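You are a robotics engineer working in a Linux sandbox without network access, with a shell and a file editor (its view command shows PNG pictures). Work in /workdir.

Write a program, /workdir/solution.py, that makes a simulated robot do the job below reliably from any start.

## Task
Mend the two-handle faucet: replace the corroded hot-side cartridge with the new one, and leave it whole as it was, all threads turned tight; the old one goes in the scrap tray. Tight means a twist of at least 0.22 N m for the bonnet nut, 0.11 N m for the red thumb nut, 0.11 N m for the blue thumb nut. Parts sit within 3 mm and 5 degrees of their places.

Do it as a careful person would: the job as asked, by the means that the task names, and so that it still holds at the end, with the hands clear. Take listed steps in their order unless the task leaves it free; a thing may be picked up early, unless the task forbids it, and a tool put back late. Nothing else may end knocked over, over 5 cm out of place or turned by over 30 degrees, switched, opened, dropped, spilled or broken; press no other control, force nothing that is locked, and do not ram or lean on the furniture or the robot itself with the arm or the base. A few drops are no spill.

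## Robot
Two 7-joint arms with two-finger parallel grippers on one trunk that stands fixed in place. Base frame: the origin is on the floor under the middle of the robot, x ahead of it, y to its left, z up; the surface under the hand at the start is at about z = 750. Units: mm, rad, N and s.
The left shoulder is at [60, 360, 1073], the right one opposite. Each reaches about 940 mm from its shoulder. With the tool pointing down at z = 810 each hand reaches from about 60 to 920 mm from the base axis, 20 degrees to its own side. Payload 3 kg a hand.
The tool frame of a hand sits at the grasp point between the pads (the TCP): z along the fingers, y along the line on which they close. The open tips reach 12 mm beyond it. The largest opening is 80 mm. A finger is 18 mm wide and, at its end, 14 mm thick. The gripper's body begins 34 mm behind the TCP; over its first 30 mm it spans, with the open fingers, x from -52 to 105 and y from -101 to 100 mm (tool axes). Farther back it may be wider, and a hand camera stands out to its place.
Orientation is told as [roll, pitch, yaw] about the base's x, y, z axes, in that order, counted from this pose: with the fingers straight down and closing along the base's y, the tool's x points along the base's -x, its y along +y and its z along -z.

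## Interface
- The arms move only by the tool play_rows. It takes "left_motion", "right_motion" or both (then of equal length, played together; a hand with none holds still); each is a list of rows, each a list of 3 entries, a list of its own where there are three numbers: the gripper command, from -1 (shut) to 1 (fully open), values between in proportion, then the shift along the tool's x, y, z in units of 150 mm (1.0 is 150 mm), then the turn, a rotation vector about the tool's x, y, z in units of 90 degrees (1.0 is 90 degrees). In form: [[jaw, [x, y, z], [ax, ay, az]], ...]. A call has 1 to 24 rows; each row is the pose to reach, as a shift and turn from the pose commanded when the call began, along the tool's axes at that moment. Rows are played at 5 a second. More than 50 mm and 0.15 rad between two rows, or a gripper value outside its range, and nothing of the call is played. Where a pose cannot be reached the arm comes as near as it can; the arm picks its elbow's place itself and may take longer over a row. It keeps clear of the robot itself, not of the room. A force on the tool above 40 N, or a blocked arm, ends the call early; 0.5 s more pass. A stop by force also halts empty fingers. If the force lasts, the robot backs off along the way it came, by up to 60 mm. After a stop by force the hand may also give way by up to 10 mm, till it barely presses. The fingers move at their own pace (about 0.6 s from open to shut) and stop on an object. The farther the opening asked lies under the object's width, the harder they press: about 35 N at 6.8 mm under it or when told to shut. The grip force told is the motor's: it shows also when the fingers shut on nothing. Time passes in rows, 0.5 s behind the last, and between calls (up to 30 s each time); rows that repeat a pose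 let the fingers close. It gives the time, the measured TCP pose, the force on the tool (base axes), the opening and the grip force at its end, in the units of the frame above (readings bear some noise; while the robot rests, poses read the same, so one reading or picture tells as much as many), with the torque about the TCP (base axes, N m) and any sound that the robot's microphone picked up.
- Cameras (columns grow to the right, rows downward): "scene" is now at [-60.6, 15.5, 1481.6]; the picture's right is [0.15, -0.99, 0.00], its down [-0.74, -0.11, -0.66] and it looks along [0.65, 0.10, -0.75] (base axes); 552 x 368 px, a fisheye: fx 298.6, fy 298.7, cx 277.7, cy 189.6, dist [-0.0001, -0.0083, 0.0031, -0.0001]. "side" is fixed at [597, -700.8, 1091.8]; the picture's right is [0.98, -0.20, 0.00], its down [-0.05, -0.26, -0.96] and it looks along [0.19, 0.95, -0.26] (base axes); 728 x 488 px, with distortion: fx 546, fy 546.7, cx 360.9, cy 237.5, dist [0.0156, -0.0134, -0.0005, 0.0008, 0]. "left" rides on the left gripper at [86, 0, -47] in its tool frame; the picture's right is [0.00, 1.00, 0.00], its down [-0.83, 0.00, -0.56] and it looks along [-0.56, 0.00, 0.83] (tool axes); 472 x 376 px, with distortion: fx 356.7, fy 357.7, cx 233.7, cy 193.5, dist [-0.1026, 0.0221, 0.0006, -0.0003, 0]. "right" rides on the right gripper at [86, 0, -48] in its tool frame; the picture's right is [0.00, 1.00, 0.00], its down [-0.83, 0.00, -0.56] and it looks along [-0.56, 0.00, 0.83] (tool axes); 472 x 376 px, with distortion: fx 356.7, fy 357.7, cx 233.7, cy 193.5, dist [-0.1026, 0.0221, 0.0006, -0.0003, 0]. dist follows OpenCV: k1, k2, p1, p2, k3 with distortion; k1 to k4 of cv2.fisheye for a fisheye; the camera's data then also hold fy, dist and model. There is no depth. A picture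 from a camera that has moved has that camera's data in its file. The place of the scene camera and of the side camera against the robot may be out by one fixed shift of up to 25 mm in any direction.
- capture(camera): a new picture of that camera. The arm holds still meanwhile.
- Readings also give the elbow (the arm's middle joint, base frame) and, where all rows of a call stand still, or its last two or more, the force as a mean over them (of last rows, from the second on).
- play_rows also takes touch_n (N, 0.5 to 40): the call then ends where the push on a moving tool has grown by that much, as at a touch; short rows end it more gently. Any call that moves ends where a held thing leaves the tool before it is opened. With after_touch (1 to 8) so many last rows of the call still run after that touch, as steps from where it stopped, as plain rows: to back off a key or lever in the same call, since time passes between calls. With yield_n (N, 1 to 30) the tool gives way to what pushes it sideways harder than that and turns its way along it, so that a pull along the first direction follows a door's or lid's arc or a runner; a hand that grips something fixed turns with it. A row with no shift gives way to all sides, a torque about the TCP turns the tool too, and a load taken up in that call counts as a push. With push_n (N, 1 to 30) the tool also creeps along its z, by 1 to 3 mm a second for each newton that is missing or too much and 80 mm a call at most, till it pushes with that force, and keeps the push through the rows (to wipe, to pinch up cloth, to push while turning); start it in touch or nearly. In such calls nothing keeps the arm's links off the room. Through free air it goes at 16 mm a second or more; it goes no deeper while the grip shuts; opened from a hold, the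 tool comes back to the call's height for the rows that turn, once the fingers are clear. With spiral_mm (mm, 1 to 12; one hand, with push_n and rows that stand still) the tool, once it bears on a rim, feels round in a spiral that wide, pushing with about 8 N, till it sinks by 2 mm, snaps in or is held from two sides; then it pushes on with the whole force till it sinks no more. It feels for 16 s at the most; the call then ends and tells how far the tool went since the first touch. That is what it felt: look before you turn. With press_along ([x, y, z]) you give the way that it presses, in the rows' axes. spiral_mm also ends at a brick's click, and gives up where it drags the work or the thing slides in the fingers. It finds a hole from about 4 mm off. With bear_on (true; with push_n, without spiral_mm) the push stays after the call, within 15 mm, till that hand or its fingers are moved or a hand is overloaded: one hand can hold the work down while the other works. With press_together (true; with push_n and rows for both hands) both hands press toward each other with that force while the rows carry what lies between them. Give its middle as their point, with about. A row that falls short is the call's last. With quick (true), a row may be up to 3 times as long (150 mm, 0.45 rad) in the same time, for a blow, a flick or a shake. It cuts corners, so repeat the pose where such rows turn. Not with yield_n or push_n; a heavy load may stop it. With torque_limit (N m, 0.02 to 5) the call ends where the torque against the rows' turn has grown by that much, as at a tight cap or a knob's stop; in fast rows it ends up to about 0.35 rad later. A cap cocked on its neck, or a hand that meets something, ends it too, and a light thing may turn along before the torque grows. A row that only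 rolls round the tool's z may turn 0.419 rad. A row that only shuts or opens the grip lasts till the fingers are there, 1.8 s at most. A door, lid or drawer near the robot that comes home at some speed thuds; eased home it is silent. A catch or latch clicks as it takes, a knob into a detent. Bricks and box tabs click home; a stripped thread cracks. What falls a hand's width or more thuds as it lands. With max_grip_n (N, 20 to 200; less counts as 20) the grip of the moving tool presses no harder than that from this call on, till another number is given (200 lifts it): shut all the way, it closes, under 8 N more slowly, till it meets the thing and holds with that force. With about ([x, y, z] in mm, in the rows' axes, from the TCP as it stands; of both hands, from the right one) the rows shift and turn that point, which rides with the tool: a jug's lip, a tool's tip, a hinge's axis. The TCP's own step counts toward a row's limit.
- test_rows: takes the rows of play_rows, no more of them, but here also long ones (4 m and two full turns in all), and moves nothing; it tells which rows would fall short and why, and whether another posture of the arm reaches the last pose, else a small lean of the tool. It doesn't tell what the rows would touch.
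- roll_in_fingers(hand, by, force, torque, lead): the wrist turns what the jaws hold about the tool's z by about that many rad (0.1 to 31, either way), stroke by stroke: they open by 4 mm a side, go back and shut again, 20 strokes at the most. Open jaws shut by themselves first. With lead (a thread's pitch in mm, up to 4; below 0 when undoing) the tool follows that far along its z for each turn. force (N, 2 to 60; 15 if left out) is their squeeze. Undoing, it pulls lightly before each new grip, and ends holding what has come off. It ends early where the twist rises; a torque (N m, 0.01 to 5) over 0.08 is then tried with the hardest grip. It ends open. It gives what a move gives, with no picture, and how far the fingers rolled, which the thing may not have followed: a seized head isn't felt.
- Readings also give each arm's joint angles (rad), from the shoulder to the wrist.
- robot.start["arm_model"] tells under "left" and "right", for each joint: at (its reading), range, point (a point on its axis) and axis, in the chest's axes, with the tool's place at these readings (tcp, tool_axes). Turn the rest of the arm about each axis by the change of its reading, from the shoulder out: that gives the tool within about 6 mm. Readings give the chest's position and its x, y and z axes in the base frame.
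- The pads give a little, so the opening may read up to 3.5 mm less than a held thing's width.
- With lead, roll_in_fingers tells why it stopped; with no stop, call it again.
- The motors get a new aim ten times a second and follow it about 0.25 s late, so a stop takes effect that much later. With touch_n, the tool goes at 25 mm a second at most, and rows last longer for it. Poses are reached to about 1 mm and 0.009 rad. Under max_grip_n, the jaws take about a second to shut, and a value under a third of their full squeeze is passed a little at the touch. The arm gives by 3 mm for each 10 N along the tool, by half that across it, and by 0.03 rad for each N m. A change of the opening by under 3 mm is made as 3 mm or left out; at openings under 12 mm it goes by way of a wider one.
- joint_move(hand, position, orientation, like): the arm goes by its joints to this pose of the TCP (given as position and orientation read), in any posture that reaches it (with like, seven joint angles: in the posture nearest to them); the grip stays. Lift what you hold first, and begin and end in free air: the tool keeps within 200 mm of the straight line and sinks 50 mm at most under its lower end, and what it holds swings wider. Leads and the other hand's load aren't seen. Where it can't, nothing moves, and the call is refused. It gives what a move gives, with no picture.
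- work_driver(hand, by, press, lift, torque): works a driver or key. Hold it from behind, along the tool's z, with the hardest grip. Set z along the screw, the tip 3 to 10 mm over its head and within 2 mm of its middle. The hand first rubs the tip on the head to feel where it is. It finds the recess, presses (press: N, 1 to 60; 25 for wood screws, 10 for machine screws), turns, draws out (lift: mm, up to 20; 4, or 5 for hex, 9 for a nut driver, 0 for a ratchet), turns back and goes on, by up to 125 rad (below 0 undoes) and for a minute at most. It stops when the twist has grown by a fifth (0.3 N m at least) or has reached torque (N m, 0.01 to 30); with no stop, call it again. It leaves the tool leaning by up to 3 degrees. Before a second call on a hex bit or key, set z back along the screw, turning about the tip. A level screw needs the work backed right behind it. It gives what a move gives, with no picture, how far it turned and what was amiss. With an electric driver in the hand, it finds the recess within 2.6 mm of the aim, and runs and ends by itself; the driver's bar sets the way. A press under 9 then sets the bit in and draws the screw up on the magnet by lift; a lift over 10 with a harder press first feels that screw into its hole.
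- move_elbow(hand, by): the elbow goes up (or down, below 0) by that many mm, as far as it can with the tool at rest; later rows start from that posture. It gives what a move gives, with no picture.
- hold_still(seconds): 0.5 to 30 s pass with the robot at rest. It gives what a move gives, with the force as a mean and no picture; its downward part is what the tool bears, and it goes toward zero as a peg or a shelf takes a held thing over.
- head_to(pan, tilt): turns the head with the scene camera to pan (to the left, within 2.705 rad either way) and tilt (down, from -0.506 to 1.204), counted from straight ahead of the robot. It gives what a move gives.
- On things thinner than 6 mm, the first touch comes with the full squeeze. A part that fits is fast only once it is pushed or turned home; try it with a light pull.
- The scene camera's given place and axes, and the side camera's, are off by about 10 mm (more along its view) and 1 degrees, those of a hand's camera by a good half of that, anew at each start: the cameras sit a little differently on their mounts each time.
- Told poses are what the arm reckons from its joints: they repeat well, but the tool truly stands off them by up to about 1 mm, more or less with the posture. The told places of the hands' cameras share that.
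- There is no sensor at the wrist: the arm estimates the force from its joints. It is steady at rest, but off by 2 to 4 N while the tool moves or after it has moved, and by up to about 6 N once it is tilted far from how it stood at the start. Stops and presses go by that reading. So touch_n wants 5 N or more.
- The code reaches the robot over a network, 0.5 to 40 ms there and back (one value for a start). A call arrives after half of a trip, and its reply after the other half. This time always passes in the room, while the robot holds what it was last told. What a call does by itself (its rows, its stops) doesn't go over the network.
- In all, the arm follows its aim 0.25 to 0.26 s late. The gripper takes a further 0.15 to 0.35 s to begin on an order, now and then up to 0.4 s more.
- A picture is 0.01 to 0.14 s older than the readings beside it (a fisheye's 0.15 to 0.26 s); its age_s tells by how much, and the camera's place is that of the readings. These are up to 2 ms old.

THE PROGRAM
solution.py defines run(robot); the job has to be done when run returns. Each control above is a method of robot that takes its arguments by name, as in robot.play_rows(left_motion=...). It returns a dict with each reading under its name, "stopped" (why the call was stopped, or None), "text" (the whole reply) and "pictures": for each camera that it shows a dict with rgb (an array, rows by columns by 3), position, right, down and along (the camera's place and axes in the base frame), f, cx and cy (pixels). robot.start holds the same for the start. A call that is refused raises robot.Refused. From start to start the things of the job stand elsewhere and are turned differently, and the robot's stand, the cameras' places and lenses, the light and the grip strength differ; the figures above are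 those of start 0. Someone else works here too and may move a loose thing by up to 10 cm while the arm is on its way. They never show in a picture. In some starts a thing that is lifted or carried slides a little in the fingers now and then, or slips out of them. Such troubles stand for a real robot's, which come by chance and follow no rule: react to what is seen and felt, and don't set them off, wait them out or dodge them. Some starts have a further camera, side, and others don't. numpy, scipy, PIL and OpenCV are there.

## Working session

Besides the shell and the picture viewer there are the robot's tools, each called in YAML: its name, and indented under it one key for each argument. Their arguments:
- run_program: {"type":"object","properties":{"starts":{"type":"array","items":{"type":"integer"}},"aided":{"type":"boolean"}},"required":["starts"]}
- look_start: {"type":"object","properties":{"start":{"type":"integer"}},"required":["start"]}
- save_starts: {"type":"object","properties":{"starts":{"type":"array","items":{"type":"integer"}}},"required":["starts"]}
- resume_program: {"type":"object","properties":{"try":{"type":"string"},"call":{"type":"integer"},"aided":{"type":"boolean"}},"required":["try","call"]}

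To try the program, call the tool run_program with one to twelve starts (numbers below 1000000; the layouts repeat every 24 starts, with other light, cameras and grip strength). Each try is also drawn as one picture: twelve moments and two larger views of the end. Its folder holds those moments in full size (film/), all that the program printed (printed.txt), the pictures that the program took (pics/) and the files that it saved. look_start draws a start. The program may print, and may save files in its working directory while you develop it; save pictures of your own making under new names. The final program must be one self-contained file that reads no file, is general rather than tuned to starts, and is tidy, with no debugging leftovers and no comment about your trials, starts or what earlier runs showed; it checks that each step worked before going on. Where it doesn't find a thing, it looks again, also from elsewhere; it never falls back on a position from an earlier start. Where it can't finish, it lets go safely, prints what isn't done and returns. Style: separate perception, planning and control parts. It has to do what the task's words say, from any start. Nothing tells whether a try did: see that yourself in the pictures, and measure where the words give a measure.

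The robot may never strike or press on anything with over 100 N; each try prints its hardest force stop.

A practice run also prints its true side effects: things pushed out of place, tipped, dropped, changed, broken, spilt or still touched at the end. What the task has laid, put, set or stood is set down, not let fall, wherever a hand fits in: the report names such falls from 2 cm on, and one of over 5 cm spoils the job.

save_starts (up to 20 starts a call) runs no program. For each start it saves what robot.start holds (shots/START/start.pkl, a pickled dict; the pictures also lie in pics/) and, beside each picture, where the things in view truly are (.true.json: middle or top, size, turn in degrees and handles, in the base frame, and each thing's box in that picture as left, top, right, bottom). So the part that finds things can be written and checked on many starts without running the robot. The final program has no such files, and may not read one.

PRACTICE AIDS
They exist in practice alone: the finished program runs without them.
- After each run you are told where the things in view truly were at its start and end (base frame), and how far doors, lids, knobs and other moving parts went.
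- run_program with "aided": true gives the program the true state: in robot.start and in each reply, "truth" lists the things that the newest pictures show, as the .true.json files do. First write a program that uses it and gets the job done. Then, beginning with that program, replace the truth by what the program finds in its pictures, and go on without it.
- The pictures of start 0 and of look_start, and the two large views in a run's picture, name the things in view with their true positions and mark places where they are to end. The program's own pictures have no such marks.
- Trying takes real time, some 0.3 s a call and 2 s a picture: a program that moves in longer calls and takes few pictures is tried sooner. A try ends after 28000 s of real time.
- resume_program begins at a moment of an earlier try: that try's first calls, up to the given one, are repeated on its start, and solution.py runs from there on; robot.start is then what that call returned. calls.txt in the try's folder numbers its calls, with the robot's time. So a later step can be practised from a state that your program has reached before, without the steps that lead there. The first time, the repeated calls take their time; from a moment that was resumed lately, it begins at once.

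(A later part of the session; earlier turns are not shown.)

```bash
cd /workdir && wc -l src/*.py && cat src/1_model.py src/2_*.py
```

```text
  221 src/1_model.py
  309 src/2_perception.py
  389 src/3_planning.py
  235 src/4_control.py
  176 src/5_scout.py
  232 src/6_fitter.py
   93 src/7_job.py
 1655 total
"""Replaces the hot-side cartridge of a two-handle faucet.

Lengths are in mm and angles in degrees, in the robot's base frame, unless a name says otherwise.
"""
from dataclasses import dataclass, replace
from functools import partial
from itertools import chain, islice, product

import cv2
import numpy as np
from scipy.optimize import least_squares
from scipy.spatial.transform import Rotation

UP = np.array([0.0, 0.0, 1.0])


def heading(yaw):
    return np.array([np.cos(np.radians(yaw)), np.sin(np.radians(yaw)), 0.0])


def bearing(vector):
    return float(np.degrees(np.arctan2(vector[1], vector[0])))


def at_height(point, z):
    return np.array([point[0], point[1], z])


def ring(radius, height, count=72):
    angle = np.arange(count) * 2 * np.pi / count
    return np.column_stack([radius * np.cos(angle), radius * np.sin(angle), np.full(count, height)])


def leaning(lean, yaw):
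    """The rotation that turns by yaw and leans the upright by that much toward it."""
    return Rotation.from_euler("yz", [lean, yaw], degrees=True).as_matrix()


class Trouble(Exception):
    """A step has not worked."""


# ======================================================================================
# The faucet and its parts
# ======================================================================================

ROUGH_TABLE_HEIGHT = 750.0
FAUCET_HEIGHT = 133.0
HANDLES_APART = 204.0
STEM_SHOULDER, STEM_TIP = 110.0, 123.5      # over the table, with the cartridge fitted


@dataclass(frozen=True)
class Shape:
    """A round thing: convex pieces from the top down, each made of rings (radius, height)."""
    pieces: tuple
    colour: str = ""
    underside: tuple = ()   # the pieces from the foot up, for a view from below

    @property
    def rings(self):
        return np.array([ring for piece in self.pieces for ring in piece])

    @property
    def radius(self):
        return self.rings[:, 0].max()

    @property
    def height(self):
        return self.rings[:, 1].max()

    def depth(self, axis):
        """How far the thing reaches down from its middle when its axis points this way."""
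        radii, heights = self.rings.T
        return np.max(radii * np.hypot(*axis[:2]) - (heights - self.height / 2) * axis[2])


@dataclass(frozen=True)
class Lie:
    """How a shape lies: where its middle is and how it is turned from the upright."""
    shape: Shape
    middle: np.ndarray
    turn: np.ndarray

    @classmethod
    def upright(cls, shape, foot):
        return cls(shape, foot + shape.height / 2 * UP, np.eye(3))

    @property
    def axis(self):
        return self.turn[:, 2]

    @property
    def foot(self):
        return self.middle - self.shape.height / 2 * self.axis

    @property
    def lean(self):
        return float(np.degrees(np.arccos(np.clip(self.axis[2], -1, 1))))

    @property
    def stands(self):
        return self.lean < 1

    @property
    def points(self):
        return self.foot + np.vstack([ring(*level, 12) for level in self.shape.rings]) @ self.turn.T

    def moved(self, shift):
        return replace(self, middle=self.middle + shift)

    def changed(self, change):
        """Shifted by the first three numbers, tipped by the last two (rad)."""
        tip = Rotation.from_rotvec(np.append(change[3:], 0)).as_matrix()
        return Lie(self.shape, self.middle + change[:3], self.turn @ tip)


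@dataclass(frozen=True)
class Part:
    name: str
    shape: Shape
    standing: Shape         # the edges that show best when it stands by itself
    fitted: Shape           # and when it is the topmost part on the faucet
    level: float            # of its foot over the table, when fitted
    grip: float             # where the fingers take it, over its foot
    width: float            # between the pads
    tilt: float = 0.0       # of the hand, so that the palm clears the stem
    pitch: float = 0.0
    turns: float = 0.0
    flats: int = 0

    @property
    def opening(self):
        return self.width + 15

    @property
    def slender(self):
        return self.shape.height > 4 * self.shape.radius

    @property
    def most_tilt(self):
        """Of a hand that sets the part down; beyond it the gripper's body would keep it off the table."""
        return 85.0 if self.slender else 60.0

    @property
    def thread(self):
        """How much higher it sits when it is screwed off."""
        return self.pitch * self.turns


@dataclass(frozen=True)
class Vessel:
    name: str
    colour: str
    side: float
    floor: float
    rim: float


def circle(radius, height):
    return ((radius, height),)


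def cylinder(radius, low, high):
    return ((radius, low), (radius, high))


def stem(level, hidden):
    """The stem's pieces for a part whose foot is at `level` and which hides `hidden` mm of it."""
    shoulder, tip = STEM_SHOULDER - level, STEM_TIP - level
    thread = cylinder(2.9, max(hidden, shoulder), tip)
    shank = cylinder(5.9, hidden, shoulder - 1.4) + circle(4.5, shoulder)
    return (thread, shank) if hidden < shoulder else (thread,)


def thumb_nut(colour):
    body = cylinder(10.7, 0.0, 14.3) + circle(8.05, 17.0)
    shape = Shape((circle(8.05, 17.0), body), colour, (circle(3.3, 0.0), body))
    plain = Shape((body,), colour)
    return Part(f"{colour} thumb nut", shape, plain, plain, 116.0, 16.0, 21.1, pitch=1.0, turns=3.0, flats=8)


def cartridge(name, colour):
    pieces = stem(52.0, 19.4) + (cylinder(12.0, 17.0, 19.4), cylinder(10.3, 0.0, 17.0))
    upper = Shape(stem(52.0, 19.4) + (cylinder(12.0, 18.5, 19.4),), colour)
    in_socket = Shape(stem(52.0, 19.4) + (circle(12.0, 19.4) + cylinder(13.7, 6.0, 16.5),), colour)
    return Part(name, Shape(pieces, colour, pieces[::-1]), upper, in_socket, 52.0, 48.0, 11.3)


def handle():
    body = cylinder(21.6, 0.0, 26.5)
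    shape = Shape((circle(3.7, 26.5), body), "white", (circle(6.2, 0.0), body))
    return Part("handle", shape, shape, Shape(stem(89.0, 26.5) + (body,), "white"), 89.0, 21.0, 42.8)


def trim_cover():
    hole, top, edge = circle(6.7, 33.3), circle(18.9, 33.3), circle(24.4, 27.5)
    body = circle(24.4, 0.0) + edge + top
    shape = Shape((hole, top, top + edge, body), "", (circle(20.3, 0.0), circle(24.4, 0.0), body))
    return Part("trim cover", shape, Shape((hole, top, edge)), Shape(stem(52.0, 33.3) + (top, edge)),
                52.0, 22.0, 48.5, tilt=40.0)


def bonnet_nut():
    body = cylinder(17.5, 0.0, 18.0)
    shape = Shape((circle(6.2, 18.0), body), "brass", (circle(14.2, 0.0), body))
    return Part("bonnet nut", shape, shape, Shape(stem(58.0, 18.0) + (body,), "brass"),
                58.0, 13.5, 35.0, tilt=40.0, pitch=1.5, turns=3.0, flats=12)


def socket():
    shape = Shape((circle(11.1, 16.5), circle(13.7, 16.5), cylinder(13.7, 0.0, 16.5)), "brass")
    return Part("socket", shape, shape, shape, 52.0, 0.0, 0.0)


RED_NUT, BLUE_NUT = thumb_nut("red"), thumb_nut("blue")
OLD_CARTRIDGE, NEW_CARTRIDGE = cartridge("old cartridge", "green"), cartridge("new cartridge", "brass")
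HANDLE, COVER, BONNET, SOCKET = handle(), trim_cover(), bonnet_nut(), socket()
PARTS = (RED_NUT, BLUE_NUT, OLD_CARTRIDGE, NEW_CARTRIDGE, HANDLE, COVER, BONNET, SOCKET)
DISH = Vessel("spares dish", "blue", 100.0, 4.0, 14.0)
TRAY = Vessel("scrap tray", "red", 130.0, 4.0, 22.0)


# ======================================================================================
# Perception
# ======================================================================================

PATCH = 50.0
COLOURS = {
    "": lambda r, g, b, mid: r > 0,
    "red": lambda r, g, b, mid: (r > 1.8 * g) & (r > 1.8 * b) & (g < 1.3 * b),
    "blue": lambda r, g, b, mid: (b > 1.35 * r) & (b > 1.1 * g),
    "green": lambda r, g, b, mid: (g > 1.15 * r) & (g > b),
    "brass": lambda r, g, b, mid: (g > 1.5 * b) & (r < 1.6 * g) & (r > 0.9 * g),
    "white": lambda r, g, b, mid: (r < 1.3 * b) & (b < 1.2 * r) & (g > 1.15 * mid),
}


class View:
    """A picture of a hand camera. `mount` is the camera's error: a shift and a turn (rad)."""

    def __init__(self, picture, mount):
        self.picture = picture
        self.focal = np.array([picture["f"], picture.get("fy", picture["f"])])
        self.middle = np.array([picture["cx"], picture["cy"]])
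        self.dist = np.asarray(picture.get("dist", np.zeros(5)), float)
        self.set_mount(mount)

        self.rgb = cv2.GaussianBlur(picture["rgb"].astype(np.float32), (0, 0), 0.8)
        red, green, blue = np.moveaxis(self.rgb, 2, 0)
        mid = float(np.median(green))
        self.tones = np.dstack([(red + green + blue) / 6, red - green, green - blue])
        soft = cv2.GaussianBlur(self.tones, (0, 0), 0.9)
        du, dv = (cv2.Sobel(soft, cv2.CV_32F, *order) / 8 for order in ((1, 0), (0, 1)))
        self.edges = np.dstack([(du * du).sum(2), (du * dv).sum(2), (dv * dv).sum(2)])
        self.broad_edges = cv2.GaussianBlur(self.edges, (0, 0), 1.6)
        self.grain = 3 * float(np.median(self.edges[..., 0] + self.edges[..., 2]))
        self.masks = {colour: test(red + 3, green + 3, blue + 3, mid) for colour, test in COLOURS.items()}

    def set_mount(self, mount):
        told = np.column_stack([self.picture[axis] for axis in ("right", "down", "along")])
        self.place = self.picture["position"] + told @ mount[:3]
        self.axes = told @ Rotation.from_rotvec(mount[3:]).as_matrix()

    def project(self, points):
        local = (points - self.place) @ self.axes
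        x, y = np.moveaxis(local[..., :2] / np.maximum(local[..., 2:], 1.0), -1, 0)
        k1, k2, p1, p2, k3 = self.dist
        rr = np.minimum(x * x + y * y, 1.5)
        gain = 1 + rr * (k1 + rr * (k2 + rr * k3))
        u = x * gain + 2 * p1 * x * y + p2 * (rr + 2 * x * x)
        v = y * gain + p1 * (rr + 2 * y * y) + 2 * p2 * x * y
        return np.stack([u, v], -1) * self.focal + self.middle

    def on_level(self, pixels, z):
        """Where the rays through the pixels meet the level plane at height z."""
        flat = (np.reshape(pixels, (-1, 1, 2)) - self.middle) / self.focal
        flat = cv2.undistortPoints(flat, np.eye(3), self.dist)[:, 0]
        rays = np.column_stack([flat, np.ones(len(flat))]) @ self.axes.T
        return self.place + rays * ((z - self.place[2]) / np.minimum(rays[:, 2], -1e-3))[:, None]

    def shows(self, pixels):
        rows, columns = self.rgb.shape[:2]
        return np.all((pixels >= 2) & (pixels < (columns - 3, rows - 3)), axis=-1)


def sample(image, pixels):
    u, v = np.moveaxis(pixels.astype(np.float32), -1, 0)
    return cv2.remap(image, u, v, cv2.INTER_LINEAR, borderMode=cv2.BORDER_REPLICATE)


def outline(view, shape, foot, turn=np.eye(3), spacing=2.0):
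    """Points (from the foot) on the shape's visible edges, and the edges' normals in the picture."""
    from_below = (view.place - foot) @ turn[:, 2] < shape.height / 2
    points, normals, nearer = [], [], []
    for piece in shape.underside if from_below else shape.pieces:
        corners = np.vstack([ring(*level) for level in piece]) @ turn.T
        pixels = view.project(foot + corners)
        hull = cv2.convexHull(pixels.astype(np.float32), returnPoints=False)[:, 0]
        hull = np.append(hull, hull[0])
        run = np.append(0, np.cumsum(np.linalg.norm(np.diff(pixels[hull], axis=0), axis=1)))
        marks = np.linspace(0, run[-1], int(np.clip(run[-1] / spacing, 12, 400)), endpoint=False)
        own = np.column_stack([np.interp(marks, run, corners[hull, k]) for k in range(3)])
        line = view.project(foot + own)
        along = np.roll(line, -1, 0) - np.roll(line, 1, 0)
        outward = along[:, ::-1] * (1, -1) / (np.hypot(*along.T)[:, None] + 1e-6)
        free = np.ones(len(line), bool)
        for other, out in nearer:
            free &= (line @ out.T - np.sum(other * out, axis=1)).max(1) > 1
        points.append(own[free])
        normals.append(outward[free])
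        nearer.append((line, outward))
    return np.vstack(points), np.vstack(normals)


def edge_support(view, points, normals, feet, broad=False):
    """For each foot, the share of the outline that lies along edges of the picture."""
    pixels = view.project(feet[:, None] + points)
    uu, uv, vv = np.moveaxis(sample(view.broad_edges if broad else view.edges, pixels), -1, 0)
    nu, nv = normals.T
    across = uu * nu * nu + 2 * uv * nu * nv + vv * nv * nv
    along = uu + vv - across
    return np.mean(view.shows(pixels) * across / (across + 4 * along + view.grain), axis=1)


def colour_share(view, shape, foot, turn=np.eye(3)):
    """The share of the shape's image that has the shape's colour."""
    inside = np.zeros(view.rgb.shape[:2], np.uint8)
    for piece in shape.pieces:
        pixels = view.project(foot + np.vstack([ring(*level, 24) for level in piece]) @ turn.T)
        cv2.fillConvexPoly(inside, cv2.convexHull(np.round(pixels).astype(np.int32)), 1)
    return float(view.masks[shape.colour][inside > 0].mean()) if inside.any() else 0.0


def edge_errors(view, shape, foot, reach, turn=np.eye(3)):
    """Pairs the outline with the edges within `reach` pixels; gives their distances for any pose."""
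    points, normals = outline(view, shape, foot, turn)
    pixels = view.project(foot + points)
    steps = np.arange(-reach - 0.5, reach + 0.75, 0.25)
    tones = sample(view.tones, pixels[:, None] + steps[:, None] * normals[:, None])
    slope = np.linalg.norm(tones[:, 4:] - tones[:, :-4], axis=2)
    peak = slope.max(1)
    crest = np.maximum(slope - 0.7 * peak[:, None], 0) + 1e-9
    edges = pixels + (crest @ steps[2:-2] / crest.sum(1))[:, None] * normals
    weight = view.shows(pixels) * peak ** 2 / (peak ** 2 + 4 * view.grain)
    return lambda foot, new_turn=turn: weight * np.sum(
        (view.project(foot + points @ turn @ new_turn.T) - edges) * normals, axis=1)


def refine(view, shape, foot):
    for reach in (3, 2):
        errors = edge_errors(view, shape, foot, reach)
        xy = least_squares(lambda xy: np.append(errors(np.append(xy, foot[2])), 0.1 * (xy - foot[:2])),
                           foot[:2], loss="soft_l1", f_scale=0.5).x
        foot = np.append(xy, foot[2])
    return foot


def best_match(view, shape, guess, span):
    """The best place within `span` of the guess for the shape's foot, and its edge support."""
    tiles = int(np.ceil(span / 20))
    half = span / tiles
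    middles = (np.arange(tiles) * 2 + 1) * half - span
    candidates = []
    for middle in (guess + (x, y, 0) for x in middles for y in middles):
        corners = middle + shape.height / 2 * UP + ring(1.4 * half, 0.0, 8)
        if not view.shows(view.project(np.vstack([corners, corners.mean(0)]))).any():
            continue
        step = 1.5 * np.linalg.norm(middle + shape.height * UP - view.place) / view.focal[0]
        offsets = np.linspace(-half, half, int(2 * half / step) + 2)
        feet = middle + np.array([(x, y, 0) for x in offsets for y in offsets])
        support = edge_support(view, *outline(view, shape, middle, spacing=4.0), feet)
        candidates.append((support.max(), feet[support.argmax()]))
    best = (guess, 0.0)
    for _, foot in sorted(candidates, key=lambda candidate: -candidate[0])[:8]:
        if colour_share(view, shape, foot) > 0.2:
            foot = refine(view, shape, foot)
            support = edge_support(view, *outline(view, shape, foot), foot[None])[0]
            best = max(best, (foot, support), key=lambda match: match[1])
    return best


def shifted_supports(view, lie, shifts):
    """A coarse edge support for the lie, at each of these shifts."""
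    edges = outline(view, lie.shape, lie.foot, lie.turn, spacing=4.0)
    return edge_support(view, *edges, lie.foot + shifts, broad=True)


def lie_support(views, lie):
    colour = np.mean([colour_share(view, lie.shape, lie.foot, lie.turn) for view in views])
    edges = [edge_support(view, *outline(view, lie.shape, lie.foot, lie.turn), lie.foot[None]) for view in views]
    return min(colour / 0.3, 1) * float(np.mean(edges))


def refine_lie(views, lie):
    for reach in (5, 3, 2):
        errors = [edge_errors(view, lie.shape, lie.foot, reach, lie.turn) for view in views]

        def residuals(change):
            new = lie.changed(change)
            return np.concatenate([change * (0.1, 0.1, 0.1, 2, 2), *(error(new.foot, new.turn) for error in errors)])

        lie = lie.changed(least_squares(residuals, np.zeros(5), loss="soft_l1", f_scale=0.5,
                                        x_scale=(1, 1, 1, 0.05, 0.05), max_nfev=8).x)
    return lie


def spread(rated, most, apart=15.0):
    """The best of the rated lies, with no more than a few at any one place."""
    lies = []
    for _, lie in sorted(rated, key=lambda pair: -pair[0]):
        if sum(np.linalg.norm(lie.middle - other.middle) < apart for other in lies) < 6:
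            lies.append(lie)
        if len(lies) == most:
            break
    return lies


def rough_lies(view, part, floors):
    """The lies that one view suggests for the part on square patches of floor (their middles)."""
    leans = (0, 25, 50, 75, 99) if part.slender else (0, 30, 90, 148, 180)
    turns = [leaning(lean, yaw) for lean in leans
             for yaw in np.linspace(0, 360, 1 + int(24 * np.sin(np.radians(lean))), endpoint=False)]
    offsets = np.linspace(-PATCH / 2, PATCH / 2, 20)
    shifts = np.array([(x, y, 0) for x in offsets for y in offsets])
    coloured = cv2.blur(np.float32(view.masks[part.shape.colour]), (21, 21))
    rated = []
    for floor in floors:
        pixels = view.project(floor + shifts + part.shape.radius * UP)
        likely = shifts[view.shows(pixels) & (sample(coloured, pixels[None])[0] > 0.08)]
        for turn in turns if len(likely) else ():
            lie = Lie(part.shape, floor + part.shape.depth(turn[:, 2]) * UP, turn)
            support = shifted_supports(view, lie, likely)
            rated.append((support.max(), lie.moved(likely[support.argmax()])))
    return spread(rated, 60)


def best_lie(views, part, floors, allowed):
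    """The allowed lie near these patches of floor that fits best in all the views, and its support."""
    rated = []
    for view in views:
        for lie in rough_lies(view, part, floors):
            ray = (lie.middle - view.place) / np.linalg.norm(lie.middle - view.place)
            shifts = np.arange(-70, 45, 1.5)[:, None] * ray
            support = sum(shifted_supports(other, lie, shifts) for other in views)
            rated.append((support.max(), lie.moved(shifts[support.argmax()])))
    best = (None, 0.0)
    for lie in spread([pair for pair in rated if allowed(pair[1])], 18):
        lie = refine_lie(views, lie)
        flipped = refine_lie(views, lie.changed(np.array([0, 0, 0, np.pi, 0])))
        for lie in filter(allowed, (lie, flipped)):
            best = max(best, (lie, lie_support(views, lie)), key=lambda pair: pair[1])
    return best


def blobs(view, colour):
    """The convex outlines of the patches that have this colour, the largest first."""
    mask = cv2.morphologyEx(view.masks[colour].astype(np.uint8), cv2.MORPH_OPEN, np.ones((3, 3)))
    contours = cv2.findContours(mask, cv2.RETR_EXTERNAL, cv2.CHAIN_APPROX_SIMPLE)[0]
    hulls = sorted(map(cv2.convexHull, contours), key=cv2.contourArea, reverse=True)
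    return [hull[:, 0].astype(np.float32) for hull in hulls if cv2.contourArea(hull) > 30]


def spot_thumb_nut(view, nut, table):
    """The foot of a thumb nut that sits on a handle anywhere in the view, or None."""
    rise = nut.level - HANDLE.level
    cap = tuple(tuple((r, z + rise) for r, z in piece) for piece in nut.fitted.pieces)
    capped_handle = Shape(cap + HANDLE.shape.pieces[-1:])
    found = [(None, 0.55)]
    for hull in blobs(view, nut.shape.colour):
        centre = view.on_level(cv2.minEnclosingCircle(hull)[0], table + nut.level + 8)[0]
        area = cv2.contourArea(hull) * (np.linalg.norm(centre - view.place) / view.focal[0]) ** 2
        if 100 < area < 1000:
            foot, _ = best_match(view, nut.fitted, centre - 8 * UP, 8)
            found.append((foot, best_match(view, capped_handle, foot - rise * UP, 3)[1]))
    return max(found, key=lambda match: match[1])[0]


def spot_vessel(view, vessel, table):
    """The middle of the vessel's floor (or None), its yaw, and whether all of it is in view."""
    for hull in blobs(view, vessel.colour):
        rim = view.on_level(hull, table + vessel.rim)[:, :2].astype(np.float32)
        middle, sides, yaw = cv2.minAreaRect(rim)
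        if min(sides) > 0.4 * vessel.side and 0.7 * vessel.side < max(sides) < 1.4 * vessel.side:
            whole = min(sides) > 0.9 * vessel.side and max(sides) < 1.25 * vessel.side
            return np.append(middle, table + vessel.floor), yaw, whole
    return None, 0.0, False


class Calibration:
    """Finds the error of a hand camera's mount, and an upright thing's foot, from several views."""
    MOUNT_SPREAD = np.array([6.0, 6.0, 6.0, 0.01, 0.01, 0.01])

    def __init__(self, shape, foot):
        self.shape, self.foot, self.mount = shape, foot, np.zeros(6)
        self.sightings = []

    def add(self, view):
        """Looks for the thing in a further view, and takes the view in if it is there."""
        foot, support = best_match(view, self.shape, self.foot, 30 if len(self.sightings) < 3 else 10)
        if support < 0.3:
            return False
        middle = self.shape.height / 2 * UP
        self.sightings.append((view, view.project(foot + middle)))
        self._solve(lambda foot: [2 * (view.project(foot + middle) - pixel) for view, pixel in self.sightings])
        return True

    def finish(self, foot_height):
        """Fits the outline in all views, the foot's height being known. Gives the misfit in pixels."""
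        rise = foot_height - self.foot[2]
        self.foot = self.foot + rise * UP
        told = self.sightings[0][0].axes
        self.mount = self.mount + np.append(rise * UP @ told, np.zeros(3))
        for reach in (4, 3, 2):
            for view, _ in self.sightings:
                view.set_mount(self.mount)
            errors = [edge_errors(view, self.shape, self.foot, reach) for view, _ in self.sightings]
            self._solve(lambda foot: [0.5 * error(foot) for error in errors])
        return np.median([np.median(np.abs(error(self.foot))) for error in errors])

    def _solve(self, errors):
        def residuals(x):
            for view, _ in self.sightings:
                view.set_mount(x[:6])
            return np.concatenate([x[:6] / self.MOUNT_SPREAD, *errors(np.append(x[6:], self.foot[2]))])

        x = least_squares(residuals, np.append(self.mount, self.foot[:2]), loss="soft_l1",
                          x_scale=np.append(self.MOUNT_SPREAD, (5.0, 5.0))).x
        residuals(x)
        self.mount, self.foot = x[:6], np.append(x[6:], self.foot[2])
```

```bash
cd /workdir && cat src/6_*.py
```

```text
# ======================================================================================
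# Handling the parts
# ======================================================================================

class Fitter:
    """Does the handwork with one arm."""

    def __init__(self, arm):
        self.arm, self.bench, self.scout = arm, arm.bench, Scout(arm)

    # ---- picking up and setting down ----

    def close_on(self, grasp, force=LIGHT_GRIP):
        """Goes down round the part and grips it."""
        arm, bench, part, goal = self.arm, self.bench, grasp.part, grasp.pose
        top = max(grasp.lie(goal).points[:, 2].max(), bench.table + COVER.shape.height)
        bench.tried.append(goal)
        arm.set_opening(grasp.opening)
        arm.travel(goal.moved((top + 4 - goal.hand(grasp.opening)[:, 2].min()) * UP))
        arm.trim()
        if part in bench.lies:
            bench.astray.add(part)
        if arm.sink(goal.point[2]) > 2:
            raise Trouble(f"something is in the way of the fingers at the {part.name}")
        arm.grip(grasp, force)
        bench.note_taken(part)

    def first_possible(self, grasps):
        untried = islice(filter(self.bench.is_untried, grasps), 60)
        return next((grasp for grasp in untried if self.arm.reaches(grasp.pose)), None)

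    def work_grasp(self, part):
        """The work grasp for a loose part, or None if it does not stand, or stands badly."""
        lie = self.bench.lies[part]
        yaws = self.arm.yaw_range(lie.foot)
        return self.first_possible(self.bench.work_grasps(part, lie.foot, *yaws)) if lie.stands else None

    def take_as_it_lies(self, part):
        """Grips the part anyhow. If it lies hemmed in, it is drawn out instead, for the next attempt."""
        arm, bench = self.arm, self.bench
        yaws = arm.yaw_range(bench.lies[part].middle, beyond=20)
        grasp = self.first_possible(bench.any_grasps(part, *yaws))
        if not grasp:
            bench.astray.add(part)
            drag = next((drag for drag in bench.drags(part, *yaws) if arm.reaches(drag[0])), None)
            if drag:
                arm.drag(*drag)
            raise Trouble(f"the fingers could not get round the {part.name}")
        self.close_on(grasp)

    def stand_ready(self, part):
        """Sees to it that a loose part stands upright with room around it. Gives its work grasp."""
        for _ in range(ATTEMPTS):
            self.arm.set_opening(part.opening)
            grasp = None if part in self.bench.astray else self.work_grasp(part)
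            self.scout.locate(part, *((grasp.pose.yaw, grasp.pose.tilt) if grasp else ()))
            grasp = self.work_grasp(part)
            if grasp:
                return grasp
            self.take_as_it_lies(part)
            self.park()
            self.bench.astray.add(part)
        raise Trouble(f"the {part.name} does not stand up")

    def pick_up(self, part):
        """Takes a loose part in its work grasp, after a last look from close by."""
        arm, bench = self.arm, self.bench
        pose = self.stand_ready(part).pose
        bench.tried.append(pose)
        arm.travel(pose.moved((part.shape.height + 38 - part.grip) * UP))
        foot, support = best_match(arm.look(), part.standing, pose.point, 6)
        if support < 0.8 * FOUND:
            bench.astray.add(part)
            raise Trouble(f"the {part.name} is no longer in its place")
        self.close_on(Grasp.for_work(part, foot, pose.yaw))

    def set_down(self, poses):
        """Lowers the held part at the first of these poses where it finds a floor, and lets go."""
        arm, bench, held = self.arm, self.bench, self.arm.held
        for pose in islice(filter(arm.reaches, poses), ATTEMPTS):
            arm.travel(pose)
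            early = arm.sink(pose.point[2], beyond=12)
            lie = held.lie(pose)
            if -10 < early < SLIDE:
                bench.note_set_down(held.part, lie, doubtful=abs(early) > 3)
                return arm.let_go()
            bench.blocked.append(Block(lie.middle, bench.table + max(early, 10), 10))
        raise Trouble(f"there is no place for the {held.part.name}")

    def park(self):
        self.set_down(self.bench.parking(self.arm.held))

    def withdraw(self):
        """Sets down what the hand holds, and takes the hand out of the way."""
        held = self.arm.held
        if held and not self.bench.on_faucet(held.part):
            self.park()
            self.bench.astray.add(held.part)
        self.arm.let_go()
        self.arm.rest()

    # ---- threads ----

    def stroke_range(self, part):
        if part.tilt:
            return self.bench.work_yaw(part) - 30, self.bench.work_yaw(part) + 30
        return self.arm.yaw_range(self.bench.seat(part))

    def regrip(self, part, yaw, force=LIGHT_GRIP):
        """Opens the fingers, swings back to this yaw and takes the nut again."""
        grasp = Grasp.for_work(part, self.bench.seat(part), yaw)
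        self.arm.open(part.opening - 3)
        self.arm.go(grasp.pose)
        self.arm.grip(grasp, force)

    def unscrew(self, part):
        """Turns the held nut off its thread."""
        arm, slack = self.arm, self.bench.slack
        low, high = self.stroke_range(part)
        follows = False
        for _ in range(int((part.turns + 2) * 360 / (high - low))):
            start = arm.pose.yaw
            if follows:
                arm.turn(high, part.pitch)
            else:
                follows = arm.stroke(high, part.pitch)
            slack[part] = min(slack[part] + follows * part.pitch * (high - start) / 360, part.thread)
            if slack[part] > part.thread - 0.05 * part.pitch and arm.pulls_free():
                return
            self.regrip(part, low, LIGHT_GRIP if follows else FULL_GRIP)
        raise Trouble(f"the {part.name} does not come off")

    def screw_on(self, part):
        """Turns the held nut down its thread, until the fingers slip round it on its seat."""
        arm, slack, force = self.arm, self.bench.slack, LIGHT_GRIP
        low, high = self.stroke_range(part)
        arm.go(arm.pose.moved(-0.7 * UP))
        for _ in range(int((part.turns + 2) * 360 / (high - low))):
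            start = arm.pose.yaw
            if arm.stroke(low, part.pitch):
                slack[part] = max(slack[part] - part.pitch * (start - low) / 360, 0.0)
            elif slack[part] < 0.4 * part.pitch:
                slack[part] = 0.0
                return
            elif force == LIGHT_GRIP:
                force = FIRM_GRIP
            else:
                raise Trouble(f"the {part.name} jams on its thread")
            self.regrip(part, high, force)
        raise Trouble(f"the {part.name} does not take on its thread")

    def tighten(self, part):
        """Turns the nut on until a firm grip slips round it, which takes well over the twist asked."""
        yaw = np.mean(self.stroke_range(part))
        for _ in range(2 * ATTEMPTS):
            self.regrip(part, yaw + 30, FIRM_GRIP)
            if not self.arm.stroke(yaw - 30, 0.0):
                return
        raise Trouble(f"the {part.name} does not get tight")

    # ---- at the faucet ----

    def grip_fitted(self, part, yaw):
        self.arm.set_opening(part.opening)
        self.scout.find_fitted(part, yaw, part.tilt)
        self.close_on(Grasp.for_work(part, self.bench.seat(part), yaw), FIRM_GRIP if part.pitch else LIGHT_GRIP)

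    def insert(self, part, yaw):
        """Lowers the held part over the stem, or into the socket, until it is home."""
        arm, bench = self.arm, self.bench
        bench.slack[part] = part.thread
        seat = bench.seat(part)
        arm.travel(replace(arm.pose, point=seat, yaw=yaw))
        for z in bench.narrows():
            if z > seat[2] and arm.feel(z + 4):
                arm.trim()
        early = arm.sink(seat[2], beyond=5)
        for _ in range(2):
            if early > 1.5:
                arm.spiral_in()
                early = arm.sink(seat[2], beyond=5)
        if not -2.5 < early <= 1.5:
            raise Trouble(f"the {part.name} does not go home")
        bench.note_fitted(part)

    def lift_off(self, part):
        """Takes the part off the faucet, if it is on it, and parks it."""
        bench = self.bench
        self.scout.take_stock(part)
        if bench.on_faucet(part):
            self.grip_fitted(part, self.stroke_range(part)[0] if part is RED_NUT else bench.work_yaw(part))
            if part.pitch:
                self.unscrew(part)
            elif not self.arm.pulls_free():
                raise Trouble(f"the {part.name} is stuck")
            bench.stack.remove(part)
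            self.park()

    def take_off(self, part):
        self.lift_off(part)
        self.stand_ready(part)

    def put_on(self, part):
        """Fits the part. If an earlier attempt has left it on the faucet, it begins by taking it off."""
        bench = self.bench
        self.lift_off(part)
        yaw = self.stroke_range(part)[1] if part is RED_NUT else bench.work_yaw(part)
        self.arm.set_opening(part.opening)
        self.scout.find_fitted(bench.stack[-1], yaw, part.tilt)
        self.pick_up(part)
        self.insert(part, yaw)
        if part.pitch:
            self.screw_on(part)
            self.tighten(part)
        self.arm.let_go()
        self.scout.find_fitted(part, self.arm.pose.yaw, part.tilt)

    def put_in(self, part, vessel, place):
        """Sets a loose part down in the middle of a vessel, which is looked for around the place."""
        arm, bench = self.arm, self.bench
        for _ in range(ATTEMPTS):
            arm.set_opening(80)
            place = self.scout.find_vessel(vessel, place)
            arm.set_opening(part.opening)
            self.scout.locate(part)
            if bench.lies_in(part, vessel):
                return
            self.take_as_it_lies(part)
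            self.set_down(bench.places_in(vessel, arm.held))
        raise Trouble(f"the {part.name} does not stay in the {vessel.name}")
```

```bash
cd /workdir && cat src/3_planning.py
```

```text
# ======================================================================================
# Planning
# ======================================================================================

SLIDE = 22.0        # how far a held part may have slid down in the fingers
LEAST_TILT = -15.0  # beyond this the camera would be lower than the fingertips
STEEP = 45.0        # and beyond this, the gripper's body
SHUT_TIPS = 12.3    # how far the shut fingers reach beyond the tool's point


@dataclass(frozen=True)
class Pose:
    """The hand leans by `tilt` toward `yaw`, away from its camera, and works about `point`.

    The point rides with the hand, at `offset` in the tool's frame; with a part, it is the part's
    foot. The yaw is not wrapped, as the wrist cannot go round.
    """
    point: np.ndarray
    yaw: float
    tilt: float = 0.0
    offset: tuple = (0.0, 0.0, 0.0)

    @property
    def axes(self):
        return leaning(self.tilt, self.yaw) @ np.diag([-1.0, 1.0, -1.0])

    @property
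    def tcp(self):
        return self.point - self.axes @ self.offset

    def by(self, offset):
        """The same pose of the hand, told by another point."""
        return replace(self, point=self.tcp + self.axes @ offset, offset=tuple(offset))

    def about(self, point):
        return self.by((point - self.tcp) @ self.axes)

    def moved(self, shift):
        return replace(self, point=self.point + shift)

    def at(self, z):
        return replace(self, point=at_height(self.point, z))

    def toward(self, other, share):
        start = self.by(other.offset)
        return replace(other, **{name: getattr(start, name) * (1 - share) + getattr(other, name) * share
                                 for name in ("point", "yaw", "tilt")})

    def hand(self, opening):
        """Points on the fingers, the palm, the wrist, the camera and the box opposite it."""
        fingers = [(x, side * (opening / 2 + y), z) for x in (-9, 9) for side in (-1, 1)
                   for y, z in ((0, 12), (14, 12), (0, 1), (16, 1), (0, -10), (20, -10), (26, -34))]
        palm = [(side * x, y, z) for side in (-1, 1) for y in np.linspace(-101, 101, 15)
                for x, z in ((7, -34), (20, -34), (26, -50), (33, -66), (33, -100))]
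        wrist = [(x, y, z) for x, y, _ in ring(48.0, 0.0, 12) for z in (-110, -140, -170)]
        camera = [(x, y, z) for y in (-18, 0, 18)
                  for x, z in ((48, -72), (64, -46), (76, -36), (89, -26), (99, -39), (108, -52))]
        box = list(product((-38, -52), (-22, -7, 7, 22), (-44, -90)))
        return self.tcp + np.array(fingers + palm + wrist + camera + box) @ self.axes.T


def path(start, goal, step):
    """Poses from start to goal, spaced as the rows of a call may be."""
    distance = np.linalg.norm(goal.point - start.by(goal.offset).point)
    angle = np.hypot(goal.yaw - start.yaw, goal.tilt - start.tilt)
    only_rolls = start.tilt == goal.tilt == 0 and distance < 1.5
    count = int(np.ceil(max(distance / step, angle / (23.0 if only_rolls else 8.0), 1) - 1e-6))
    return [start.toward(goal, (k + 1) / count) for k in range(count)]


def through(corners, step):
    return [pose for start, goal in zip(corners, corners[1:]) for pose in path(start, goal, step)]


def viewpoint(target, yaw, tilt, z):
    """The pose at height z from which the camera has the target ahead of the fingers."""
    pose = Pose(at_height(target, z), yaw, tilt)
    camera = pose.tcp + pose.axes @ (86.0, 0.0, -47.0)
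    ray = pose.axes @ (-0.62, 0.0, 0.78)
    seen = camera + ray * (target[2] - camera[2]) / ray[2]
    shift = (target - seen) @ heading(yaw)
    return pose.moved((shift if tilt else min(shift, 0.0)) * heading(yaw))


@dataclass(frozen=True)
class Grasp:
    """How the hand takes a part: its pose about the part's foot, and the part's turn in it."""
    part: Part
    pose: Pose
    turn: np.ndarray
    width: float
    opening: float
    hollow: bool = False    # a finger may reach into the part's open end

    @classmethod
    def for_work(cls, part, foot, yaw):
        """The grasp with which the part is taken off the faucet and put on it."""
        pose = Pose(foot + part.grip * UP, yaw, part.tilt, (0.0, 0.0, part.tilt / 10)).about(foot)
        return cls(part, pose, pose.axes.T, part.width, part.opening)

    def fits(self, gap):
        """Whether fingers that have stopped at this gap hold the part as meant."""
        least = 1.5 if self.hollow else min(self.width, self.part.width) - 2.5
        return least < gap < self.width + 2.5

    def closed(self, pose, gap):
        """The grasp as it has turned out, with the opening that frees the part again."""
        return replace(self, pose=pose, width=gap, opening=min(2 * self.width - gap + 15, 80.0))

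    def lie(self, pose):
        """How the part lies when the hand that holds it has this pose."""
        turn = pose.axes @ self.turn
        return Lie(self.part.shape, pose.point + self.part.shape.height / 2 * turn[:, 2], turn)

    def release(self, most_tilt):
        """The hand's tilt that stands the part up, or else lays it flat; and a measure of what is left."""
        tilts = np.arange(LEAST_TILT, most_tilt + 1)
        up = np.column_stack([np.sin(np.radians(tilts)), 0 * tilts, -np.cos(np.radians(tilts))])
        leans = np.degrees(np.arccos(np.clip(up @ self.turn[:, 2], -1, 1)))
        left = np.minimum(leans, 40 + np.abs(leans - 90)) + 0.02 * np.abs(tilts)
        return tilts[left.argmin()], left.min()


@dataclass(frozen=True)
class Block:
    """An obstacle from the table up to `top`: a rectangle, grown all round by `rounding`."""
    middle: np.ndarray
    top: float
    rounding: float
    yaw: float = 0.0
    half: tuple = (0.0, 0.0)

    def distance(self, points):
        apart = np.abs((points - self.middle) @ np.column_stack([heading(self.yaw), heading(self.yaw + 90)]))
        return np.linalg.norm(np.maximum(apart - self.half, 0), axis=-1) - self.rounding


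class Bench:
    """What stands where, and where there is room for the hand."""

    def __init__(self):
        self.table = ROUGH_TABLE_HEIGHT
        self.hot = self.cold = None                     # the axes of the two sides
        self.stack = [SOCKET, OLD_CARTRIDGE, BONNET, COVER, HANDLE, RED_NUT]    # on the hot side
        self.slack = dict.fromkeys(PARTS, 0.0)          # how far each nut is backed off its seat
        self.lies = {}                                  # of the loose parts
        self.astray = set()                             # the loose parts whose lie is in doubt
        self.vessels = {}                               # the floor of each, as a block
        self.blocked = []                               # what has been felt but not seen
        self.tried = []                                 # the poses of the grasps begun since one last worked

    # ---- the faucet ----

    @property
    def along(self):
        return bearing(self.hot - self.cold)

    def place(self, left, front):
        """The place on the table so far to the hot side, and to the front, of the faucet's middle."""
        middle = at_height((self.hot + self.cold) / 2, self.table)
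        return middle + left * heading(self.along) + front * heading(self.along + 90)

    def side_of(self, point):
        """1 on the hot side of the spout, -1 on the cold side."""
        return np.sign((point - self.place(0, 0)) @ heading(self.along))

    def seat(self, part):
        """Where the part's foot is when it is on the faucet."""
        axis = self.cold if part is BLUE_NUT else self.hot
        return at_height(axis, self.table + part.level + self.slack[part])

    def on_faucet(self, part):
        return part is BLUE_NUT or part in self.stack

    def work_yaw(self, part):
        """The yaw at which the left hand has room for this part at the faucet."""
        return self.along + {BONNET: 25, COVER: 0, OLD_CARTRIDGE: -180, NEW_CARTRIDGE: -180}.get(part, -90)

    def narrows(self):
        """The heights, from the top down, at which a part that is put on may catch."""
        if self.stack[-1] is SOCKET:
            return [self.seat(SOCKET)[2] + SOCKET.shape.height]
        return [self.table + STEM_TIP, self.table + STEM_SHOULDER]

    # ---- the loose parts ----

    def note_taken(self, part):
        self.lies.pop(part, None)
        self.astray.discard(part)
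        self.tried.clear()

    def note_fitted(self, part):
        self.note_taken(part)
        self.stack.append(part)

    def note_set_down(self, part, lie, doubtful):
        self.lies[part] = self.settled(lie)
        if doubtful or not lie.stands:
            self.astray.add(part)

    def settled(self, lie):
        """The lie, made exact if it is nearly that of a part which stands on a floor."""
        floor = self.floor_under(lie.foot)
        return Lie.upright(lie.shape, floor) if lie.lean < 10 and abs(lie.foot[2] - floor[2]) < 4 else lie

    def could_lie(self, part, lie):
        """Whether this may be the part, and not its twin on the cold side or another loose part."""
        others = [self.lies[other] for other in self.lies if other is not part and other not in self.astray]
        return (lie.points[:, 2].min() > self.table - 6 and np.hypot(*(lie.middle - self.cold)[:2]) > 25
                and all(np.linalg.norm(lie.middle - other.middle) > 15 for other in others))

    def lies_in(self, part, vessel):
        floor, points = self.vessels[vessel], self.lies[part].points
        return floor.distance(points).max() < 8 and points[:, 2].min() < floor.top + 5

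    def search_places(self, last):
        places = [self.place(left, front) for left, front in product((-220, 0, 220), (150, -60))]
        return [self.floor_under(last), *sorted(places, key=lambda place: np.linalg.norm(place - last))]

    def patches(self, place):
        """The middles of the patches around the place on which a part could lie."""
        grid = [at_height(place, self.table) + (PATCH * x, PATCH * y, 0) for x, y in product(range(-2, 3), repeat=2)]
        raised = [patch + 44 * UP for patch in grid if self.floors()[0].distance(patch) < PATCH / 2]
        return [*grid, *raised, at_height(self.hot, self.table + 90)]

    # ---- obstacles ----

    def floors(self):
        """The things that a part may stand on."""
        return [Block(self.place(0, 0), self.table + 36, 0, self.along, (150, 55)),
                Block(self.place(0, 0), self.table + 52, 30, self.along, (102, 0)), *self.vessels.values()]

    def floor_under(self, point):
        return at_height(point, max([self.table] + [b.top for b in self.floors() if b.distance(point) <= 0]))

    def blocks(self, without=None):
        blocks = [*self.floors(), *self.blocked,
                  Block(self.place(0, 0), self.table + 131, 20),
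                  Block(self.place(0, 68), self.table + 131, 10, self.along, (0, 66)),
                  Block(self.cold, self.table + FAUCET_HEIGHT, 25)]
        blocks += [Block(self.hot, self.seat(part)[2] + height, radius)
                   for part in self.stack if part is not without for radius, height in part.shape.rings]
        for vessel, floor in self.vessels.items():
            blocks += [Block(floor.middle + (vessel.side / 2 - 1.5) * heading(yaw), self.table + vessel.rim,
                             1.5, yaw, (0, vessel.side / 2)) for yaw in floor.yaw + 90 * np.arange(4)]
        for part, lie in self.lies.items():
            if part is not without:
                length = np.hypot(*lie.axis[:2]) * part.shape.height / 2 * part.slender
                blocks.append(Block(lie.middle, lie.points[:, 2].max(), part.shape.radius + 2,
                                    bearing(lie.axis), (length, 0)))
        return blocks

    def rise(self, points, aside, without=None):
        """How far the points must be raised to clear all that comes within `aside` of them."""
        tops = np.full(len(points), self.table)
        for block in self.blocks(without):
            tops = np.maximum(tops, np.where(block.distance(points) < aside, block.top, 0))
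        return np.max(tops - points[:, 2])

    # ---- routes ----

    def headroom(self, pose, held):
        """How far the pose must be raised for a safe passage. A part is carried low."""
        if not held:
            return self.table + FAUCET_HEIGHT + 12 - pose.hand(80)[:, 2].min()
        hand, load = pose.hand(held.width), held.lie(pose).points
        return max(self.rise(hand, 8) + 10, self.rise(load, 12) + SLIDE, self.table + 42 - load[:, 2].min())

    def way_round(self, start, goal):
        """Corners that lead round the front of the spout, if that lies between the poses."""
        sides = [self.side_of(pose.point) for pose in (start, goal)]
        return [replace(start.toward(goal, share), point=at_height(self.place(40 * side, 175), start.point[2]))
                for side, share in zip(sides, (0.5, 0.7)) if sides[0] != sides[1]]

    def route(self, start, goal, held, drawn_in):
        """Poses up from the start and over all that is in the way; an empty hand goes on down to the goal.

        `drawn_in` brings a pose on the way within the arm's reach.
        """
        start = start.by(goal.offset)
        level, step = goal.at(start.point[2]), 16.0 if held else 40.0
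        if not held and np.abs(level.hand(80) - start.hand(80)).max() < 10:
            return path(start, goal, 25)
        poses = [start] + through([start, *(self.way_round(start, level) if held else ()), level], step)
        poses[1:-1] = map(drawn_in, poses[1:-1])
        heights = np.array([start.point[2] + self.headroom(pose, held) for pose in poses])
        heights[[0, -1]] = np.maximum(heights[[0, -1]], (start.point[2], goal.point[2]))
        run = np.cumsum([0] + [np.linalg.norm(a.point - b.point) for a, b in zip(poses, poses[1:])])
        heights = np.max(heights - 1.5 * np.maximum(np.abs(run[:, None] - run) - 16, 0), axis=1)
        poses = [pose.at(z) for pose, z in zip(poses, heights)]
        down = [] if held or heights[-1] - goal.point[2] < 0.1 else path(poses[-1], goal, 25)
        return path(start, poses[0], 12 if held else 20) + through(poses, 42) + down

    # ---- grasps and places ----

    def is_untried(self, grasp):
        return all(np.abs(grasp.pose.hand(0) - pose.hand(0)).max() > 30 for pose in self.tried)

    def work_grasps(self, part, foot, low, high):
        """The work grasps of a standing part for which there is room, the usual one first."""
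        usual = self.along if part.tilt else self.work_yaw(part)
        yaws = sorted(usual + 15 * np.arange(-18, 19), key=lambda yaw: abs(yaw - usual))
        for aside, yaw in product((8, 4), yaws):
            grasp = Grasp.for_work(part, foot, yaw)
            fits_wrist = abs(yaw - usual) <= 60 if part.tilt else low <= yaw <= high
            if fits_wrist and self.rise(grasp.pose.hand(grasp.opening), aside, part) < -1:
                yield grasp

    def any_grasps(self, part, low, high):
        """Grasps of the part as it lies. Those that let the hand stand it up come first.

        In a tight spot the fingers open less, or open wide to one side and sweep the part to their middle.
        """
        lie, height = self.lies[part], part.shape.height
        centre = lie.foot + (part.grip if part.slender or lie.lean < 20 else height / 2) * lie.axis
        yaws = low + (bearing(lie.axis) + 15 * np.arange(24) - low) % 360
        ways = ((15, 7, 0), (8, 2, 0), (8, 2, 1), (8, 2, -1))[:2 if part.slender and lie.lean < 45 else 4]
        rated = []
        for yaw, tilt, (play, aside, side) in product(yaws[yaws <= high], (LEAST_TILT, 0, 20, 40, 60), ways):
            across = heading(yaw + 90)
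            askew = abs(lie.axis @ across)
            by_the_ends = askew > 0.9 and not part.slender
            if askew > (0.2 if part.slender else 0.5) and not by_the_ends:
                continue
            least = height if by_the_ends else part.width
            width = least if part.slender else max(least, np.ptp(lie.points @ across))
            opening = 80.0 if side else min(width + play, 80.0)
            sweep = side * (opening - width - play) / 2 * across
            pose = Pose(centre + sweep, yaw, tilt)
            rise = max(self.rise(pose.hand(opening), aside, part) + 1.2, 0)
            round_side = abs(lie.axis[2]) < 0.7 and not by_the_ends
            if rise <= (10 if round_side or part.slender else lie.points[:, 2].max() - centre[2] + 5):
                pose = pose.moved(rise * UP).about(lie.foot + sweep)
                grasp = Grasp(part, pose, pose.axes.T @ lie.turn, width, opening, hollow=by_the_ends)
                flaws = rise + 0.15 * abs(tilt) + 3 * (width - least) - play + 40 * abs(side)
                rated.append((grasp.release(part.most_tilt)[1] + flaws, grasp))
        return [grasp for _, grasp in sorted(rated, key=lambda pair: pair[0])]

    def drags(self, part, low, high):
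        """Pairs of poses between which the shut fingertips can draw the part toward the open table."""
        lie = self.lies[part]
        top = at_height(lie.middle, lie.points[:, 2].max())
        way = 50 * heading(bearing(self.place(180 * self.side_of(top), 135) - top))
        for tilt, yaw in product((0, LEAST_TILT, 15, 30, 45), np.arange(low, high, 10)):
            poses = [Pose(top + share * way, yaw, tilt, (0.0, 0.0, SHUT_TIPS)) for share in np.linspace(0, 1, 4)]
            if all(self.rise(pose.hand(0), 3, part) < -3 for pose in poses):
                yield poses[0], poses[-1]

    def resting(self, held, floor, yaw, tilt):
        """The pose in which the held part, or else the hand, touches this place on a floor."""
        pose = replace(held.pose, yaw=yaw, tilt=tilt)
        lie = held.lie(pose)
        lowest = min(lie.points[:, 2].min(), pose.hand(held.opening)[:, 2].min())
        return pose.moved(floor - at_height(lie.middle, lowest))

    def has_room(self, held, pose):
        above = pose.moved(UP)
        return max(self.rise(held.lie(above).points, 13), self.rise(above.hand(held.opening), 10)) < 0

    def parking_yaws(self, held, tilt):
        """A steep hand leans toward the table's edge. A part that must lie is laid with its top that way."""
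        if tilt > STEEP:
            return self.along - np.array([240, 215])
        lie = held.lie(replace(held.pose, tilt=tilt))
        if lie.lean > 45:
            return (held.pose.yaw + self.along + np.array([270, 225, 315]) - bearing(lie.axis)) % 360 - 180
        return [self.along if held.part.tilt else self.work_yaw(held.part)]

    def parking(self, held):
        """Poses that set the held part down in front of the faucet, as upright as the hand can."""
        part = held.part
        tilt, _ = held.release(part.most_tilt)
        fronts = (165, 180) if tilt > STEEP else (135, 158, 180)
        for_right_hand = product(fronts, range(-100, -231, -10)) if part is OLD_CARTRIDGE else ()
        places = [*for_right_hand, *product(fronts, range(140, 441, 10))]
        for yaws in (self.parking_yaws(held, tilt), [held.pose.yaw]):
            for (front, left), yaw in product(places, yaws):
                floor = self.place(left, front)
                pose, later = self.resting(held, floor, yaw, tilt), Grasp.for_work(part, floor, yaw)
                if self.has_room(held, pose) and (tilt > STEEP or self.has_room(later, later.pose)):
                    yield pose

    def places_in(self, vessel, held):
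        """Poses that set the held part down in the middle of the vessel."""
        tilt, _ = held.release(-LEAST_TILT)
        for turn in (0, 45, -45, 90, -90):
            yield self.resting(held, self.vessels[vessel].middle, held.pose.yaw + turn, tilt)
```

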